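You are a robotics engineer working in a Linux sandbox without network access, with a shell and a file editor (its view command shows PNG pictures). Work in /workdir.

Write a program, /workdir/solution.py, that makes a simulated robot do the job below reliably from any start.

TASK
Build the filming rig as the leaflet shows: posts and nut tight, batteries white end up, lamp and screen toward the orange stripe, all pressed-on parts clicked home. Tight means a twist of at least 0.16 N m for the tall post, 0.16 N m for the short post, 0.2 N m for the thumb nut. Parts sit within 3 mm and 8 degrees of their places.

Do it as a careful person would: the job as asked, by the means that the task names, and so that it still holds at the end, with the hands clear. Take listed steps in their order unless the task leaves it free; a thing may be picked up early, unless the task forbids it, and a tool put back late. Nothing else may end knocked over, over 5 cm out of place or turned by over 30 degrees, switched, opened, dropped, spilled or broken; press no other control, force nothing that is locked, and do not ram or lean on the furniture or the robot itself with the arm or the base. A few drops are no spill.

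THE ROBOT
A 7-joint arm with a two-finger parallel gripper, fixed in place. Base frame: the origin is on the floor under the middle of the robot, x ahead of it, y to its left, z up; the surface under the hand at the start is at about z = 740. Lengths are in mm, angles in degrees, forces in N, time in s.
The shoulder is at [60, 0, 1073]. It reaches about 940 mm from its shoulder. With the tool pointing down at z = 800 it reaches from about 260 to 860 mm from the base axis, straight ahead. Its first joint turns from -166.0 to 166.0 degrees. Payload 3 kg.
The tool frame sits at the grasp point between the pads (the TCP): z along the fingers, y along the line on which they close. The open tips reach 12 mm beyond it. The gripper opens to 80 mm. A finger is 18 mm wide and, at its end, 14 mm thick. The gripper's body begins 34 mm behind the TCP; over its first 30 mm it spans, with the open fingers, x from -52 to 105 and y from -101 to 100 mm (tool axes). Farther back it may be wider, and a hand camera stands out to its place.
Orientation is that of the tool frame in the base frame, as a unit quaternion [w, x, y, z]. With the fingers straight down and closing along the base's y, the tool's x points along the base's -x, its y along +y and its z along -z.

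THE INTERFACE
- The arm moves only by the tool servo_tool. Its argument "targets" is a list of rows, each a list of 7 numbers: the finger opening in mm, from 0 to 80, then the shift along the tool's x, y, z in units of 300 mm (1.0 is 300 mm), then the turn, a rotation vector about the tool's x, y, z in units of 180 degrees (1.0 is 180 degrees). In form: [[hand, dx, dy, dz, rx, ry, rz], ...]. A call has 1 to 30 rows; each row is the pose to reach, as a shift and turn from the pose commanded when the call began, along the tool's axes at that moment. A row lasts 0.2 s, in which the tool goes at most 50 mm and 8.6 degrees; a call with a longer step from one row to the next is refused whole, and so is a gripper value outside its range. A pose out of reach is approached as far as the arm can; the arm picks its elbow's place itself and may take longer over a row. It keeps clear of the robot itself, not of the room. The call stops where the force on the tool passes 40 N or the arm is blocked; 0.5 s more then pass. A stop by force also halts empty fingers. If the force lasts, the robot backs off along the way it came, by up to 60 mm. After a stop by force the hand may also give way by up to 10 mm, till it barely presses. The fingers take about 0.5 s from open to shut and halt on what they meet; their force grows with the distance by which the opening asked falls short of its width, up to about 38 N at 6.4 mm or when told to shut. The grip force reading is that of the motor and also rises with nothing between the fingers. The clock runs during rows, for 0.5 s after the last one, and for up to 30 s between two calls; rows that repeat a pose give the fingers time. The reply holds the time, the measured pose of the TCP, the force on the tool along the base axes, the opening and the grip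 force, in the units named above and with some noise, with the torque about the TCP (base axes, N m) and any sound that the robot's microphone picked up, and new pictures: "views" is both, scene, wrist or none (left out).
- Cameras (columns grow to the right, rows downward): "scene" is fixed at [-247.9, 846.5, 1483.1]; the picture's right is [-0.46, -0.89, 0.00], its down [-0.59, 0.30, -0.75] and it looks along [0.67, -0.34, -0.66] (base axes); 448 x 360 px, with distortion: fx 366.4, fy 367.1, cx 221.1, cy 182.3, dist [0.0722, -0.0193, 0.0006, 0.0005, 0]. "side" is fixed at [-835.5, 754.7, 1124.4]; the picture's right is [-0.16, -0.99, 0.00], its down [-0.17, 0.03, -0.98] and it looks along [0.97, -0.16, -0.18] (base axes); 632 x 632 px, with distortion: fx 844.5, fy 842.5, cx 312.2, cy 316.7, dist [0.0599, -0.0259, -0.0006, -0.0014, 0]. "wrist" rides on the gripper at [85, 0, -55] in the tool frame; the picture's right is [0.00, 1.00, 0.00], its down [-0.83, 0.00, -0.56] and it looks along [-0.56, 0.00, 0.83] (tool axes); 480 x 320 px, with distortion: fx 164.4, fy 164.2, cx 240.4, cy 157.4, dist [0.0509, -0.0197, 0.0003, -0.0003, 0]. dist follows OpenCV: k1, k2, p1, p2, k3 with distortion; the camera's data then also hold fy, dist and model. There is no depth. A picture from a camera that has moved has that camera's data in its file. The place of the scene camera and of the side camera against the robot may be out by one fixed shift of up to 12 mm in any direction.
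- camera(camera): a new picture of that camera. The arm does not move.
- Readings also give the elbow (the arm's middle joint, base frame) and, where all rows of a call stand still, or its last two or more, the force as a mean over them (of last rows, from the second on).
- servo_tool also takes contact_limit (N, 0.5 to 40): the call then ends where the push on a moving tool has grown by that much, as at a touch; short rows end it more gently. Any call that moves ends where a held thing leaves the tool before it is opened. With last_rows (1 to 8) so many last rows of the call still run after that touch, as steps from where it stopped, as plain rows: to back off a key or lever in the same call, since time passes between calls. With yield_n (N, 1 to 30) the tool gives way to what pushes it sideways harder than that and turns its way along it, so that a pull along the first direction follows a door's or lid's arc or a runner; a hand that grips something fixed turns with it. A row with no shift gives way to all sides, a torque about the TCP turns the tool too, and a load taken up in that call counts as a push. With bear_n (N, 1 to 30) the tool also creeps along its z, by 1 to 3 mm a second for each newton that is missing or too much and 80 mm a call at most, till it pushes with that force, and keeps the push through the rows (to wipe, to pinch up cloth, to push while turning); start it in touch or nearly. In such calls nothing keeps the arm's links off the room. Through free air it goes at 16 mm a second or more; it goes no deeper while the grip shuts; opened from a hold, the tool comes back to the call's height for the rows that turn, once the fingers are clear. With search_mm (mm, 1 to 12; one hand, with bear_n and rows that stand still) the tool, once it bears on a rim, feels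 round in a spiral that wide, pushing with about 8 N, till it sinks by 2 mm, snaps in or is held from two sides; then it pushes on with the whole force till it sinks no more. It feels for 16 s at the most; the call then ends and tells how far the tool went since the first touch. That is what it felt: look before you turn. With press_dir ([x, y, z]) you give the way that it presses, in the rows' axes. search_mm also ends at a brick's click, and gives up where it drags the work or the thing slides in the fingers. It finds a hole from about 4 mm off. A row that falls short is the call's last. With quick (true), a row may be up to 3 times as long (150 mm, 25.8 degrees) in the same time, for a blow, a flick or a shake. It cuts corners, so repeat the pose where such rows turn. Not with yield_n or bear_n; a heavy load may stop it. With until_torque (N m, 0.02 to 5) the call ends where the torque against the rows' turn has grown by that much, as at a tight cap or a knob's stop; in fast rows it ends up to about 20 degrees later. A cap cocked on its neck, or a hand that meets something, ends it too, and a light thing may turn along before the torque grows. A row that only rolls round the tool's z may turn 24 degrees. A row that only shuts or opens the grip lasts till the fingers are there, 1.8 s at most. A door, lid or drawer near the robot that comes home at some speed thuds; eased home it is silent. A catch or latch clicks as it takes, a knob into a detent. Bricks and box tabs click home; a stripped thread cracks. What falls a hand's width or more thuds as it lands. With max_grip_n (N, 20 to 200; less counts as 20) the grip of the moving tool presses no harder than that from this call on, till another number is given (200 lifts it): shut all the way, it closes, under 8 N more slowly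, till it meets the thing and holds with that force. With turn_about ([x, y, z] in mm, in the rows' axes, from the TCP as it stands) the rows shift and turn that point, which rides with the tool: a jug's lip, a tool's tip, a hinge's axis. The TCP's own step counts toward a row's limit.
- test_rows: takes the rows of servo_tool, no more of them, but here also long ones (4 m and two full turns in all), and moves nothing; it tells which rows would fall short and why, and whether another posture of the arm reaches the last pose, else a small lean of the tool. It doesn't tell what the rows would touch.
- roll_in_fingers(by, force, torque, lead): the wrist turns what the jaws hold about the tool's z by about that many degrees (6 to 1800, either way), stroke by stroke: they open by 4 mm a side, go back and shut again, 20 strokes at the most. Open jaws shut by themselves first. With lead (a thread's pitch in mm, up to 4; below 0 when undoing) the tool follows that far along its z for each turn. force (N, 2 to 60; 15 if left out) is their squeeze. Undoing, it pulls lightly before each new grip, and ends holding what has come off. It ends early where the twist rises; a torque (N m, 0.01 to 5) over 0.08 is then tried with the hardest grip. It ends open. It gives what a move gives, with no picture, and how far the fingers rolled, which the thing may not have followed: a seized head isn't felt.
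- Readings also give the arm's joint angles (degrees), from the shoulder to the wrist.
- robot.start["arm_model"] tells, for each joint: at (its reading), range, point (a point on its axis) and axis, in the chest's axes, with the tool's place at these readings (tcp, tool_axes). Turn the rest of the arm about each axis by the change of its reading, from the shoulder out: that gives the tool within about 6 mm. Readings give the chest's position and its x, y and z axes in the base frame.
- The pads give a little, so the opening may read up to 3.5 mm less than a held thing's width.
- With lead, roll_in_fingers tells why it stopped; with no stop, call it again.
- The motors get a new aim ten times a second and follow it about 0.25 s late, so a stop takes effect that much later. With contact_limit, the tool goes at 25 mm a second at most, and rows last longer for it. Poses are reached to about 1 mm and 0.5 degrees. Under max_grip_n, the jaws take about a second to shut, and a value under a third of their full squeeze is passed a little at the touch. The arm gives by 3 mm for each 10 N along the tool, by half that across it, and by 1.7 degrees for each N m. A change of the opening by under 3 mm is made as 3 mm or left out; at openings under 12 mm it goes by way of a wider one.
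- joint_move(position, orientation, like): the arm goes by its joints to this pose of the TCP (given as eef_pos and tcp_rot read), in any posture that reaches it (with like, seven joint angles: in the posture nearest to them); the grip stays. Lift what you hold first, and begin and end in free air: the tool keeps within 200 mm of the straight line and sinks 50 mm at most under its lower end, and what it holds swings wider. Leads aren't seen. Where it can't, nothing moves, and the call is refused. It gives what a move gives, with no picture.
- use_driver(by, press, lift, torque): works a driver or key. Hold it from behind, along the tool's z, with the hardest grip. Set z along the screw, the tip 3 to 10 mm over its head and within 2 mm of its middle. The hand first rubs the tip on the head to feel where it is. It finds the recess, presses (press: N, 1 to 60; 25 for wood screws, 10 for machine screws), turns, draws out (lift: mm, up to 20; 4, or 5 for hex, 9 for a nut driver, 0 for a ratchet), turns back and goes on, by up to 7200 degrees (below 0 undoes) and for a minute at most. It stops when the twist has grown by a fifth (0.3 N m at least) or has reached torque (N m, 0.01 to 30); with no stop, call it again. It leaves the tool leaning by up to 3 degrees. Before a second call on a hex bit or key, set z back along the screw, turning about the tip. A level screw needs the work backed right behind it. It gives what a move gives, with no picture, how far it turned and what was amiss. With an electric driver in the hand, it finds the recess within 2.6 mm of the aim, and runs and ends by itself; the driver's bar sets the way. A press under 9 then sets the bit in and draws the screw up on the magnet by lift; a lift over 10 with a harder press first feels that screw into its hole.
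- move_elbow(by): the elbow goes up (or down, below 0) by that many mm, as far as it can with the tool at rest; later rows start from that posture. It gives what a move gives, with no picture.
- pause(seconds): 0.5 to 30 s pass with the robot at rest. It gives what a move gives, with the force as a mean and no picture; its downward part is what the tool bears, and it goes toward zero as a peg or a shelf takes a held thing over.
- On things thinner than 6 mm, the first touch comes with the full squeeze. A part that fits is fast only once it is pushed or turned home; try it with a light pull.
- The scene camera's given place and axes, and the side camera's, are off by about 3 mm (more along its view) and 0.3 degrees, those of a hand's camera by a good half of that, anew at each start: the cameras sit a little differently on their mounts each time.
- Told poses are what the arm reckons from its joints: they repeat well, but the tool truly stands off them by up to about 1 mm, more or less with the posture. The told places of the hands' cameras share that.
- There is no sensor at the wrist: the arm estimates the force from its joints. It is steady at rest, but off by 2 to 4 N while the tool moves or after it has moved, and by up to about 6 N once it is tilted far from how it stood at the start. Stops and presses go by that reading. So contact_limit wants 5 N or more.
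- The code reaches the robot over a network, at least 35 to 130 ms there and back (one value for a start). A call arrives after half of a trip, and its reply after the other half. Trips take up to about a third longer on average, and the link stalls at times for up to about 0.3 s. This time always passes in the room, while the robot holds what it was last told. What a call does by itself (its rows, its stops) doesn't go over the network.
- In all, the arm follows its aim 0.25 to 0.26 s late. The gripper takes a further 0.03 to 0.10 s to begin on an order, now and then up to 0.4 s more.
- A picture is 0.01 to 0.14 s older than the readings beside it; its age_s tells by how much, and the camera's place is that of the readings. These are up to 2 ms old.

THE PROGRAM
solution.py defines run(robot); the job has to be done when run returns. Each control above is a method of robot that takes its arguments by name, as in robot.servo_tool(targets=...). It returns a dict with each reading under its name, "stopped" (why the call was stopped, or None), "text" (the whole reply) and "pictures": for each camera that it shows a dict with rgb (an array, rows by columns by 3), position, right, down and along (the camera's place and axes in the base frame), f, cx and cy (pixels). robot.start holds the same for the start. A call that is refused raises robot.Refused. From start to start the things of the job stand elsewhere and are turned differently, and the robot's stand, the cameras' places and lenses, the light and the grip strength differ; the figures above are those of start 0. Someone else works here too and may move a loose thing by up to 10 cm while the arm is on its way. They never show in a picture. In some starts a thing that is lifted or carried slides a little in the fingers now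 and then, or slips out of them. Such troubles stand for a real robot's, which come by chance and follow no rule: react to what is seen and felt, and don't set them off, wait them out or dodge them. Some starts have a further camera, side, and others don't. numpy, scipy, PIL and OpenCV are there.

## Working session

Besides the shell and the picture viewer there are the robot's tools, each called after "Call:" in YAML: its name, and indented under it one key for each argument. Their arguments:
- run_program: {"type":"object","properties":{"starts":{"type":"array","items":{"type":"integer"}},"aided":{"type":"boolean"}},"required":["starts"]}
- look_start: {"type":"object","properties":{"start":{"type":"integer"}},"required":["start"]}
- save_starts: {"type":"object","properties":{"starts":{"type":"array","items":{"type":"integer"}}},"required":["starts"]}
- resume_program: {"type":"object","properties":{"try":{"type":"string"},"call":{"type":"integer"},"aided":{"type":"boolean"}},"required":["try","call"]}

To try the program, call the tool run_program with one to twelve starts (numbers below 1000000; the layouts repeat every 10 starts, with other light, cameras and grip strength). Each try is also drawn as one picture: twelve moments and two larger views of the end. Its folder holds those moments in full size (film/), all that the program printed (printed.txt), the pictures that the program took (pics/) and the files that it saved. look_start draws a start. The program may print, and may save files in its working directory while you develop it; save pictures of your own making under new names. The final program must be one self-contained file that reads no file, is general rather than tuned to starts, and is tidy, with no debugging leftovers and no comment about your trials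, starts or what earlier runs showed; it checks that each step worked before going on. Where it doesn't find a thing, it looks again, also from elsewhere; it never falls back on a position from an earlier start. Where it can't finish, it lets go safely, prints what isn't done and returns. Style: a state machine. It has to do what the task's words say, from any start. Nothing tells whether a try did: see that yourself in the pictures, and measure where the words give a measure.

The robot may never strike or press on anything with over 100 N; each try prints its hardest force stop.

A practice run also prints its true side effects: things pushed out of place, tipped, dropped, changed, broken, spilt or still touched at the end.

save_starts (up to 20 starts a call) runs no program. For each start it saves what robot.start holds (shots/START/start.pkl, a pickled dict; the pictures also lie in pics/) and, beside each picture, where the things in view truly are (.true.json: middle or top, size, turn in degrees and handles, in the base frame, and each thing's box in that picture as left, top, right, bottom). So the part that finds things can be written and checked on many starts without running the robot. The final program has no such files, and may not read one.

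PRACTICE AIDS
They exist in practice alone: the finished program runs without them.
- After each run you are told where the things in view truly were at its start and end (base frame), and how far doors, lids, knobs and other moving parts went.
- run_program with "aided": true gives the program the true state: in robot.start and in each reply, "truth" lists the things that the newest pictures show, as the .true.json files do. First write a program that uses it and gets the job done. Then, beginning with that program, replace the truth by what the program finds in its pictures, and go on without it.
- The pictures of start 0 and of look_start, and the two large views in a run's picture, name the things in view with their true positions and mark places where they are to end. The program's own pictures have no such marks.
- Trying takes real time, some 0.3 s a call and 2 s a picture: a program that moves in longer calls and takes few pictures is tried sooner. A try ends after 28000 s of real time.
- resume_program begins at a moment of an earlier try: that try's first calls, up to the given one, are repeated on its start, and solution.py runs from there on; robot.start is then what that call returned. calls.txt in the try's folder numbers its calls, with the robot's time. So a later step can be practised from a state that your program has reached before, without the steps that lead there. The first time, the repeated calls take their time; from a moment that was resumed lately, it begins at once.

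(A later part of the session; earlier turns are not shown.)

Call:
run_program:
  starts: [308,8001,8002,8003,8005,8006,8008,8009]
  aided: false

```text
start 308: the program ran to its end; ended at 1747 s after 651 calls; force stops 0; side effects: none; picture: runs/066_start308/film.png
truly, at the start (base frame, mm): rig plate middle [507.0, 581.0, 757.0], turned -39.0 degrees; phone cradle middle [277.0, 845.0, 788.0], turned -39.0 degrees; smartphone middle [792.0, 447.0, 781.0], turned -43.0 degrees; microphone middle [765.0, 345.0, 795.0], turned -43.0 degrees; lamp filter middle [759.0, 412.0, 790.0], turned -43.0 degrees; battery middle [685.0, 420.0, 770.0], turned -43.0 degrees; battery middle [721.0, 386.0, 770.0], turned -43.0 degrees; tall post middle [340.0, 701.0, 776.0], turned 127.0 degrees; short post middle [472.0, 318.0, 764.0], turned 106.0 degrees; thumb nut middle [311.0, 541.0, 749.0], turned 99.0 degrees; video lamp middle [368.0, 794.0, 777.0], turned -49.0 degrees; battery cover middle [269.0, 594.0, 749.0], turned -56.0 degrees; top clamp middle [471.0, 445.0, 751.0], turned -64.0 degrees; microphone holder middle [592.0, 298.0, 762.0], turned -31.0 degrees; windscreen middle [652.0, 335.0, 762.0], turned -62.0 degrees
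truly, at the end (base frame, mm): rig plate middle [507.0, 580.0, 757.0], turned -39.0 degrees; phone cradle middle [505.0, 578.0, 799.0], turned -39.0 degrees; smartphone middle [520.0, 595.0, 798.0], turned -39.0 degrees; microphone middle [618.0, 503.0, 855.0], turned -39.0 degrees; lamp filter middle [394.0, 656.0, 861.0], turned -39.0 degrees; battery middle [399.0, 686.0, 873.0], turned 51.0 degrees; battery middle [424.0, 666.0, 873.0], turned 52.0 degrees; tall post middle [409.0, 673.0, 788.0], turned 122.0 degrees; short post middle [618.0, 503.0, 775.0], turned 100.0 degrees; thumb nut middle [493.0, 563.0, 772.0], turned -155.0 degrees; video lamp middle [406.0, 671.0, 849.0], turned -39.0 degrees; battery cover middle [411.0, 677.0, 896.0], turned -38.0 degrees; top clamp middle [522.0, 599.0, 838.0], turned -39.0 degrees; microphone holder middle [618.0, 503.0, 809.0], turned -25.0 degrees; windscreen middle [618.0, 503.0, 899.0], turned -58.0 degrees; parts block middle [749.0, 411.0, 752.0], turned -42.0 degrees
lamp, carry: the arm was stopped on its way: stopped in row 4: the held thing left the tool; the commanded pose is now the measured one
The rig is built.

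start 8001: the program ran to its end; ended at 1527 s after 618 calls; force stops 0; side effects: none; picture: runs/066_start8001/film.png
truly, at the start (base frame, mm): rig plate middle [515.0, 620.0, 757.0], turned -61.0 degrees; phone cradle middle [151.0, 801.0, 788.0], turned -86.0 degrees; smartphone middle [813.0, 439.0, 781.0], turned -51.0 degrees; microphone middle [772.0, 342.0, 795.0], turned -51.0 degrees; lamp filter middle [775.0, 409.0, 790.0], turned -51.0 degrees; battery middle [703.0, 427.0, 770.0], turned -51.0 degrees; battery middle [734.0, 388.0, 770.0], turned -51.0 degrees; tall post middle [252.0, 750.0, 776.0], turned 121.0 degrees; short post middle [422.0, 368.0, 764.0], turned 156.0 degrees; thumb nut middle [331.0, 487.0, 749.0], turned 156.0 degrees; video lamp middle [378.0, 834.0, 777.0], turned -52.0 degrees; battery cover middle [201.0, 653.0, 749.0], turned -44.0 degrees; top clamp middle [431.0, 498.0, 751.0], turned -63.0 degrees; microphone holder middle [605.0, 401.0, 762.0], turned -29.0 degrees; windscreen middle [710.0, 293.0, 762.0], turned -10.0 degrees
truly, at the end (base frame, mm): rig plate middle [503.0, 589.0, 757.0], turned -51.0 degrees; phone cradle middle [501.0, 588.0, 799.0], turned -51.0 degrees; smartphone middle [520.0, 602.0, 798.0], turned -50.0 degrees; microphone middle [596.0, 490.0, 855.0], turned -36.0 degrees; lamp filter middle [408.0, 687.0, 861.0], turned -51.0 degrees; battery middle [419.0, 716.0, 873.0], turned 38.0 degrees; battery middle [439.0, 690.0, 873.0], turned 35.0 degrees; tall post middle [426.0, 701.0, 788.0], turned 105.0 degrees; short post middle [596.0, 491.0, 775.0], turned 150.0 degrees; thumb nut middle [486.0, 576.0, 772.0], turned -92.0 degrees; video lamp middle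 [423.0, 698.0, 849.0], turned -51.0 degrees; battery cover middle [429.0, 703.0, 896.0], turned -51.0 degrees; top clamp middle [522.0, 604.0, 838.0], turned -50.0 degrees; microphone holder middle [596.0, 491.0, 809.0], turned -21.0 degrees; windscreen middle [596.0, 490.0, 899.0], turned -1.0 degrees; parts block middle [763.0, 410.0, 752.0], turned -50.0 degrees
The rig is built.

start 8002: the program ran to its end; ended at 1591 s after 638 calls; force stops 0; side effects: none; picture: runs/066_start8002/film.png
truly, at the start (base frame, mm): rig plate middle [473.0, 589.0, 757.0], turned -43.0 degrees; phone cradle middle [172.0, 745.0, 788.0], turned -71.0 degrees; smartphone middle [743.0, 474.0, 781.0], turned -42.0 degrees; microphone middle [717.0, 372.0, 795.0], turned -42.0 degrees; lamp filter middle [710.0, 438.0, 790.0], turned -42.0 degrees; battery middle [636.0, 446.0, 770.0], turned -42.0 degrees; battery middle [673.0, 412.0, 770.0], turned -42.0 degrees; tall post middle [452.0, 772.0, 776.0], turned 120.0 degrees; short post middle [563.0, 322.0, 764.0], turned 105.0 degrees; thumb nut middle [323.0, 544.0, 749.0], turned 131.0 degrees; video lamp middle [353.0, 820.0, 777.0], turned -59.0 degrees; battery cover middle [278.0, 792.0, 749.0], turned -25.0 degrees; top clamp middle [412.0, 458.0, 751.0], turned -47.0 degrees; microphone holder middle [632.0, 339.0, 762.0], turned -32.0 degrees; windscreen middle [668.0, 204.0, 762.0], turned -49.0 degrees; parts block middle [710.0, 438.0, 752.0], turned -42.0 degrees
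truly, at the end (base frame, mm): rig plate middle [472.0, 590.0, 757.0], turned -43.0 degrees; phone cradle middle [471.0, 588.0, 799.0], turned -43.0 degrees; smartphone middle [487.0, 605.0, 798.0], turned -43.0 degrees; microphone middle [578.0, 505.0, 855.0], turned -27.0 degrees; lamp filter middle [365.0, 673.0, 861.0], turned -43.0 degrees; battery middle [371.0, 703.0, 873.0], turned 47.0 degrees; battery middle [395.0, 681.0, 873.0], turned 46.0 degrees; tall post middle [380.0, 689.0, 788.0], turned 95.0 degrees; short post middle [578.0, 505.0, 775.0], turned 124.0 degrees; thumb nut middle [457.0, 573.0, 772.0], turned -109.0 degrees; video lamp middle [377.0, 686.0, 849.0], turned -43.0 degrees; battery cover middle [383.0, 692.0, 896.0], turned -43.0 degrees; top clamp middle [489.0, 607.0, 838.0], turned -43.0 degrees; microphone holder middle [578.0, 505.0, 809.0], turned -16.0 degrees; windscreen middle [578.0, 505.0, 899.0], turned -17.0 degrees; parts block middle [703.0, 437.0, 752.0], turned -42.0 degrees
The rig is built.

start 8003: the program ran to its end; ended at 1560 s after 601 calls; force stops 0; side effects: none; picture: runs/066_start8003/film.png
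truly, at the start (base frame, mm): rig plate middle [511.0, 604.0, 757.0], turned -39.0 degrees; phone cradle middle [233.0, 826.0, 788.0], turned -95.0 degrees; smartphone middle [817.0, 451.0, 781.0], turned -53.0 degrees; microphone middle [773.0, 355.0, 795.0], turned -53.0 degrees; lamp filter middle [779.0, 422.0, 790.0], turned -53.0 degrees; battery middle [706.0, 443.0, 770.0], turned -53.0 degrees; battery middle [737.0, 403.0, 770.0], turned -53.0 degrees; tall post middle [291.0, 740.0, 776.0], turned 133.0 degrees; short post middle [510.0, 305.0, 764.0], turned 115.0 degrees; thumb nut middle [322.0, 546.0, 749.0], turned 145.0 degrees; video lamp middle [381.0, 827.0, 777.0], turned -19.0 degrees; battery cover middle [327.0, 615.0, 749.0], turned -52.0 degrees; top clamp middle [387.0, 520.0, 751.0], turned -34.0 degrees; microphone holder middle [540.0, 404.0, 762.0], turned -70.0 degrees; windscreen middle [613.0, 359.0, 762.0], turned -83.0 degrees
truly, at the end (base frame, mm): rig plate middle [510.0, 603.0, 757.0], turned -39.0 degrees; phone cradle middle [509.0, 601.0, 799.0], turned -38.0 degrees; smartphone middle [523.0, 620.0, 798.0], turned -39.0 degrees; microphone middle [622.0, 526.0, 855.0], turned -8.0 degrees; lamp filter middle [397.0, 679.0, 861.0], turned -39.0 degrees; battery middle [402.0, 709.0, 873.0], turned 6.0 degrees; battery middle [426.0, 690.0, 873.0], turned 26.0 degrees; tall post middle [411.0, 696.0, 788.0], turned 126.0 degrees; short post middle [622.0, 527.0, 775.0], turned 121.0 degrees; thumb nut middle [496.0, 586.0, 772.0], turned -92.0 degrees; video lamp middle [409.0, 693.0, 849.0], turned -39.0 degrees; battery cover middle [414.0, 699.0, 896.0], turned -39.0 degrees; top clamp middle [525.0, 622.0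, 838.0], turned -39.0 degrees; microphone holder middle [622.0, 527.0, 809.0], turned -76.0 degrees; windscreen middle [622.0, 526.0, 899.0], turned -33.0 degrees; parts block middle [781.0, 406.0, 752.0], turned -53.0 degrees
The rig is built.

start 8005: the program ran to its end; ended at 1464 s after 588 calls; force stops 0; side effects: none; picture: runs/066_start8005/film.png
truly, at the start (base frame, mm): rig plate middle [508.0, 594.0, 757.0], turned -52.0 degrees; phone cradle middle [193.0, 822.0, 788.0], turned -55.0 degrees; smartphone middle [810.0, 438.0, 781.0], turned -38.0 degrees; microphone middle [792.0, 334.0, 795.0], turned -38.0 degrees; lamp filter middle [780.0, 400.0, 790.0], turned -38.0 degrees; battery middle [705.0, 401.0, 770.0], turned -38.0 degrees; battery middle [745.0, 371.0, 770.0], turned -38.0 degrees; tall post middle [315.0, 687.0, 776.0], turned 123.0 degrees; short post middle [552.0, 375.0, 764.0], turned 145.0 degrees; thumb nut middle [325.0, 550.0, 749.0], turned 155.0 degrees; video lamp middle [355.0, 826.0, 777.0], turned -34.0 degrees; battery cover middle [211.0, 642.0, 749.0], turned -45.0 degrees; top clamp middle [431.0, 485.0, 751.0], turned -46.0 degrees; microphone holder middle [453.0, 328.0, 762.0], turned -34.0 degrees; windscreen middle [641.0, 189.0, 762.0], turned -48.0 degrees
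truly, at the end (base frame, mm): rig plate middle [518.0, 569.0, 757.0], turned -50.0 degrees; phone cradle middle [516.0, 567.0, 799.0], turned -50.0 degrees; smartphone middle [534.0, 582.0, 798.0], turned -50.0 degrees; microphone middle [612.0, 471.0, 855.0], turned -20.0 degrees; lamp filter middle [423.0, 665.0, 861.0], turned -50.0 degrees; battery middle [433.0, 694.0, 873.0], turned -5.0 degrees; battery middle [453.0, 669.0, 873.0], turned 38.0 degrees; tall post middle [440.0, 680.0, 788.0], turned 103.0 degrees; short post middle [612.0, 471.0, 775.0], turned 158.0 degrees; thumb nut middle [501.0, 555.0, 772.0], turned -93.0 degrees; video lamp middle [437.0, 677.0, 849.0], turned -50.0 degrees; battery cover middle [443.0, 682.0, 896.0], turned -50.0 degrees; top clamp middle [536.0, 584.0, 838.0], turned -50.0 degrees; microphone holder middle [612.0, 471.0, 809.0], turned -39.0 degrees; windscreen middle [612.0, 471.0, 899.0], turned -24.0 degrees; parts block middle [771.0, 397.0, 752.0], turned -38.0 degrees
The rig is built.

start 8006: the program ran to its end; ended at 1486 s after 621 calls; force stops 0; side effects: none; picture: runs/066_start8006/film.png
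truly, at the start (base frame, mm): rig plate middle [527.0, 611.0, 757.0], turned -48.0 degrees; phone cradle middle [173.0, 778.0, 788.0], turned -81.0 degrees; smartphone middle [792.0, 434.0, 781.0], turned -33.0 degrees; microphone middle [783.0, 329.0, 795.0], turned -33.0 degrees; lamp filter middle [766.0, 394.0, 790.0], turned -33.0 degrees; battery middle [691.0, 389.0, 770.0], turned -33.0 degrees; battery middle [733.0, 362.0, 770.0], turned -33.0 degrees; tall post middle [263.0, 745.0, 776.0], turned 148.0 degrees; short post middle [606.0, 392.0, 764.0], turned 129.0 degrees; thumb nut middle [313.0, 488.0, 749.0], turned 102.0 degrees; video lamp middle [382.0, 790.0, 777.0], turned -47.0 degrees; battery cover middle [255.0, 552.0, 749.0], turned -43.0 degrees; top clamp middle [342.0, 580.0, 751.0], turned -53.0 degrees; microphone holder middle [581.0, 344.0, 762.0], turned -29.0 degrees; windscreen middle [658.0, 315.0, 762.0], turned -38.0 degrees
truly, at the end (base frame, mm): rig plate middle [532.0, 583.0, 757.0], turned -43.0 degrees; phone cradle middle [530.0, 581.0, 799.0], turned -42.0 degrees; smartphone middle [545.0, 598.0, 798.0], turned -42.0 degrees; microphone middle [638.0, 498.0, 855.0], turned -12.0 degrees; lamp filter middle [425.0, 665.0, 861.0], turned -42.0 degrees; battery middle [430.0, 696.0, 873.0], turned 2.0 degrees; battery middle [454.0, 673.0, 873.0], turned 45.0 degrees; tall post middle [439.0, 682.0, 788.0], turned -164.0 degrees; short post middle [638.0, 499.0, 775.0], turned 149.0 degrees; thumb nut middle [517.0, 567.0, 772.0], turned -138.0 degrees; video lamp middle [437.0, 679.0, 849.0], turned -43.0 degrees; battery cover middle [442.0, 685.0, 896.0], turned -43.0 degrees; top clamp middle [548.0, 600.0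, 838.0], turned -42.0 degrees; microphone holder middle [638.0, 499.0, 809.0], turned -12.0 degrees; windscreen middle [638.0, 498.0, 899.0], turned -16.0 degrees; parts block middle [759.0, 389.0, 752.0], turned -33.0 degrees
The rig is built.

start 8008: the program ran to its end; ended at 1550 s after 628 calls; force stops 0; side effects: none; picture: runs/066_start8008/film.png
truly, at the start (base frame, mm): rig plate middle [507.0, 581.0, 757.0], turned -39.0 degrees; phone cradle middle [277.0, 845.0, 788.0], turned -39.0 degrees; smartphone middle [792.0, 447.0, 781.0], turned -43.0 degrees; microphone middle [765.0, 345.0, 795.0], turned -43.0 degrees; lamp filter middle [759.0, 412.0, 790.0], turned -43.0 degrees; battery middle [685.0, 420.0, 770.0], turned -43.0 degrees; battery middle [721.0, 386.0, 770.0], turned -43.0 degrees; tall post middle [340.0, 701.0, 776.0], turned 127.0 degrees; short post middle [472.0, 318.0, 764.0], turned 106.0 degrees; thumb nut middle [311.0, 541.0, 749.0], turned 99.0 degrees; video lamp middle [368.0, 794.0, 777.0], turned -49.0 degrees; battery cover middle [269.0, 594.0, 749.0], turned -56.0 degrees; top clamp middle [471.0, 445.0, 751.0], turned -64.0 degrees; microphone holder middle [592.0, 298.0, 762.0], turned -31.0 degrees; windscreen middle [652.0, 335.0, 762.0], turned -62.0 degrees
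truly, at the end (base frame, mm): rig plate middle [506.0, 581.0, 757.0], turned -39.0 degrees; phone cradle middle [505.0, 580.0, 799.0], turned -39.0 degrees; smartphone middle [520.0, 597.0, 798.0], turned -40.0 degrees; microphone middle [617.0, 503.0, 855.0], turned -39.0 degrees; lamp filter middle [393.0, 658.0, 861.0], turned -39.0 degrees; battery middle [399.0, 688.0, 873.0], turned 51.0 degrees; battery middle [424.0, 668.0, 873.0], turned 52.0 degrees; tall post middle [408.0, 675.0, 788.0], turned 120.0 degrees; short post middle [617.0, 504.0, 775.0], turned 99.0 degrees; thumb nut middle [493.0, 564.0, 772.0], turned -152.0 degrees; video lamp middle [406.0, 672.0, 849.0], turned -39.0 degrees; battery cover middle [411.0, 678.0, 896.0], turned -39.0 degrees; top clamp middle [521.0, 600.0, 838.0], turned -40.0 degrees; microphone holder middle [617.0, 504.0, 809.0], turned -25.0 degrees; windscreen middle [617.0, 503.0, 899.0], turned -59.0 degrees; parts block middle [750.0, 411.0, 752.0], turned -43.0 degrees
The rig is built.

start 8009: the program ran to its end; ended at 1500 s after 600 calls; force stops 0; side effects: none; picture: runs/066_start8009/film.png
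truly, at the start (base frame, mm): rig plate middle [515.0, 628.0, 757.0], turned -48.0 degrees; phone cradle middle [166.0, 841.0, 788.0], turned -22.0 degrees; smartphone middle [801.0, 413.0, 781.0], turned -59.0 degrees; microphone middle [748.0, 322.0, 795.0], turned -59.0 degrees; lamp filter middle [760.0, 388.0, 790.0], turned -59.0 degrees; battery middle [691.0, 416.0, 770.0], turned -59.0 degrees; battery middle [716.0, 373.0, 770.0], turned -59.0 degrees; tall post middle [344.0, 743.0, 776.0], turned 152.0 degrees; short post middle [544.0, 307.0, 764.0], turned 135.0 degrees; thumb nut middle [276.0, 573.0, 749.0], turned 158.0 degrees; video lamp middle [370.0, 821.0, 777.0], turned -41.0 degrees; battery cover middle [212.0, 614.0, 749.0], turned -15.0 degrees; top clamp middle [426.0, 435.0, 751.0], turned -58.0 degrees; microphone holder middle [608.0, 323.0, 762.0], turned -52.0 degrees; windscreen middle [680.0, 266.0, 762.0], turned -31.0 degrees
truly, at the end (base frame, mm): rig plate middle [514.0, 600.0, 757.0], turned -40.0 degrees; phone cradle middle [512.0, 598.0, 799.0], turned -40.0 degrees; smartphone middle [526.0, 616.0, 798.0], turned -40.0 degrees; microphone middle [624.0, 522.0, 855.0], turned -24.0 degrees; lamp filter middle [402.0, 677.0, 861.0], turned -40.0 degrees; battery middle [406.0, 707.0, 873.0], turned -14.0 degrees; battery middle [431.0, 686.0, 873.0], turned 50.0 degrees; tall post middle [416.0, 694.0, 788.0], turned 146.0 degrees; short post middle [624.0, 522.0, 775.0], turned 141.0 degrees; thumb nut middle [500.0, 583.0, 772.0], turned -98.0 degrees; video lamp middle [414.0, 691.0, 849.0], turned -40.0 degrees; battery cover middle [419.0, 697.0, 896.0], turned -39.0 degrees; top clamp middle [529.0, 619.0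, 838.0], turned -40.0 degrees; microphone holder middle [624.0, 522.0, 809.0], turned -46.0 degrees; windscreen middle [624.0, 522.0, 899.0], turned -27.0 degrees; parts block middle [750.0, 399.0, 752.0], turned -54.0 degrees
The rig is built.
```

```bash
cd /workdir; cp solution.py /tmp/solution_065.py; cat dev/ends.py; ls runs/065_start300 runs/065_start300/film
```

```text
# true end offsets of the parts in the plate's frame, for aided-logging runs: python3 dev/ends.py 045 046
import sys,glob,pickle,numpy as np
for pre in sys.argv[1:]:
  for d in sorted(glob.glob('/workdir/runs/%s_start*'%pre)):
    try:
        if 'rig is built' not in open(d+'/printed.txt').read(): continue
    except OSError: continue
    T={}
    for f in sorted(glob.glob(d+'/v*.pkl'))[::-1][:12]:
        tr=pickle.load(open(f,'rb')).get('truth') or []
        if {'smartphone','phone cradle','rig plate'}<={t['name'] for t in tr}: T={t['name']:t for t in tr}; break
    if not T: continue
    p=T['rig plate']; a=np.radians(p['yaw']); R=np.array([[np.cos(a),np.sin(a)],[-np.sin(a),np.cos(a)]])
    o=lambda n:(R@(np.array(T[n]['centre'][:2])-p['centre'][:2])).round(1).tolist()+[round(T[n]['yaw']-p['yaw'],1)] if n in T else None
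    print(d.split('/')[-1],'phone',o('smartphone'),'cradle',o('phone cradle'),'lamp',o('video lamp'),'clamp',o('top clamp'))
runs/065_start300:
calls.txt
film
film.png
pics
printed.txt
solution.py

runs/065_start300/film:
00_0s.png
01_46s.png
02_75s.png
03_160s.png
04_237s.png
05_309s.png
06_457s.png
07_572s.png
08_801s.png
09_1108s.png
10_1233s.png
11_1433s.png
```

```bash
cd /workdir && cmp solution.py /tmp/solution_065.py && echo same && python3 -m py_compile solution.py && wc -l solution.py && ls runs | tail -20 && ls runs/066_start308 runs/066_start308/film
```

```text
same
2376 solution.py
062_start7017
063_start7013
064_start7019
065_start300
065_start301
065_start302
065_start303
065_start304
065_start305
065_start306
065_start307
065_start309
066_start308
066_start8001
066_start8002
066_start8003
066_start8005
066_start8006
066_start8008
066_start8009
runs/066_start308:
calls.txt
film
film.png
pics
printed.txt
solution.py

runs/066_start308/film:
00_0s.png
01_47s.png
02_126s.png
03_191s.png
04_275s.png
05_400s.png
06_577s.png
07_800s.png
08_1104s.png
09_1292s.png
10_1515s.png
11_1747s.png
```

View /workdir/runs/066_start308/film.png

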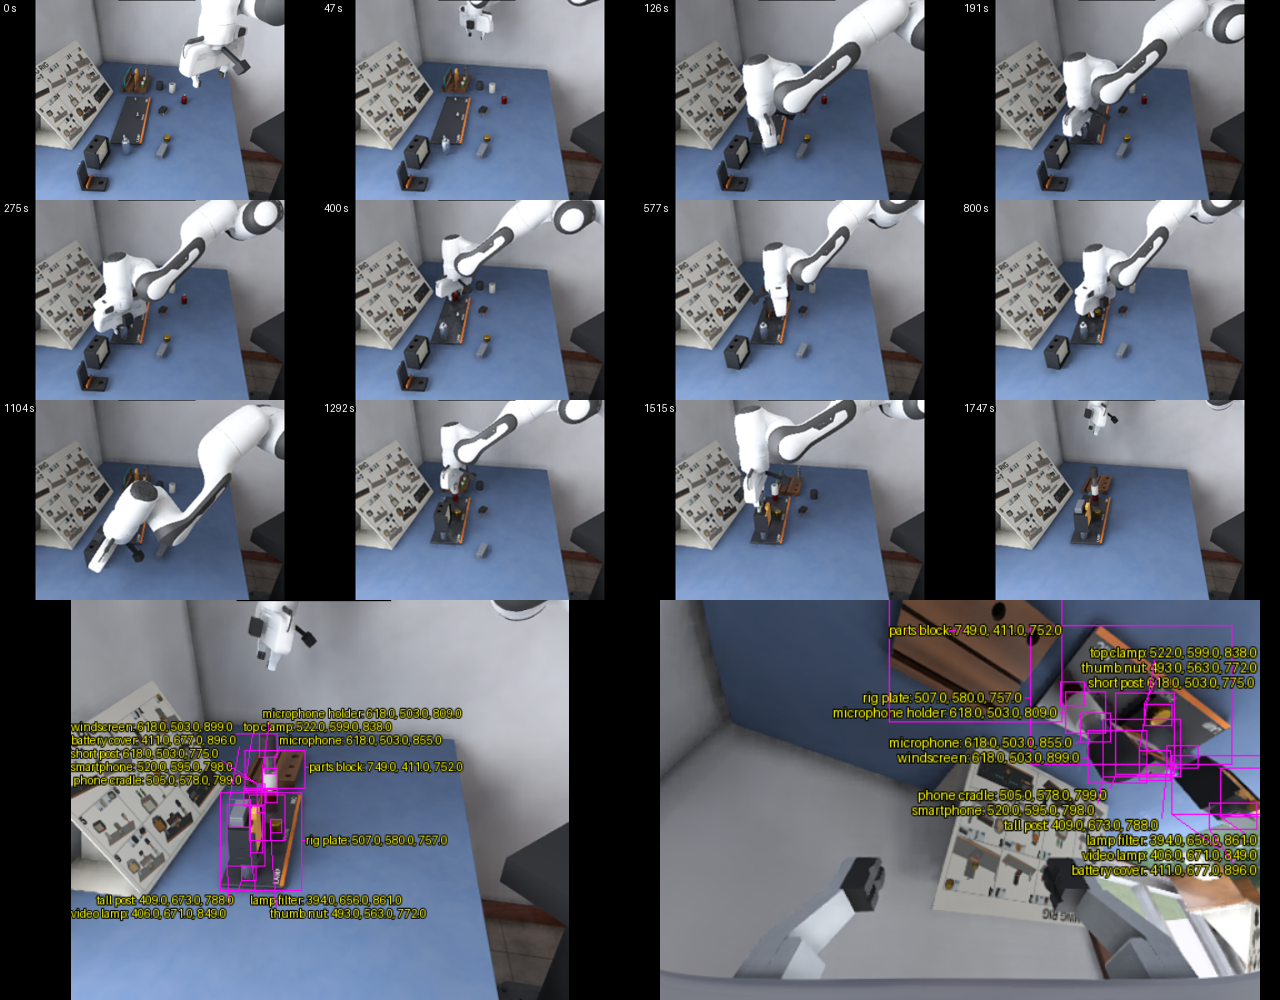

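```bash
cd /workdir && for d in runs/065_* runs/066_*; do echo "== $d  $(cmp -s $d/solution.py solution.py && echo final)"; cat $d/printed.txt | cut -c1-220 | head -30; grep -ciE "left the tool|thud" $d/calls.txt; done
```

```text
== runs/065_start300  final
The rig is built.
0
== runs/065_start301  final
The rig is built.
0
== runs/065_start302  final
The rig is built.
0
== runs/065_start303  final
The rig is built.
0
== runs/065_start304  final
The rig is built.
0
== runs/065_start305  final
The rig is built.
0
== runs/065_start306  final
The rig is built.
0
== runs/065_start307  final
The rig is built.
0
== runs/065_start309  final
The rig is built.
0
== runs/066_start308  final
lamp, carry: the arm was stopped on its way: stopped in row 4: the held thing left the tool; the commanded pose is now the measured one
The rig is built.
0
== runs/066_start8001  final
The rig is built.
0
== runs/066_start8002  final
The rig is built.
0
== runs/066_start8003  final
The rig is built.
0
== runs/066_start8005  final
The rig is built.
0
== runs/066_start8006  final
The rig is built.
0
== runs/066_start8008  final
The rig is built.
0
== runs/066_start8009  final
The rig is built.
0
```

```bash
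cd /workdir && grep -iE "left the tool|thud|crack|slid|blocked" runs/065_*/calls.txt runs/066_*/calls.txt | cut -c1-260 | head -40; head -5 runs/066_start308/calls.txt | cut -c1-250
```

```text
1 0.5 s camera
2 3.3 s servo_tool
3 6.1 s servo_tool
4 6.3 s camera
5 8.9 s servo_tool
```

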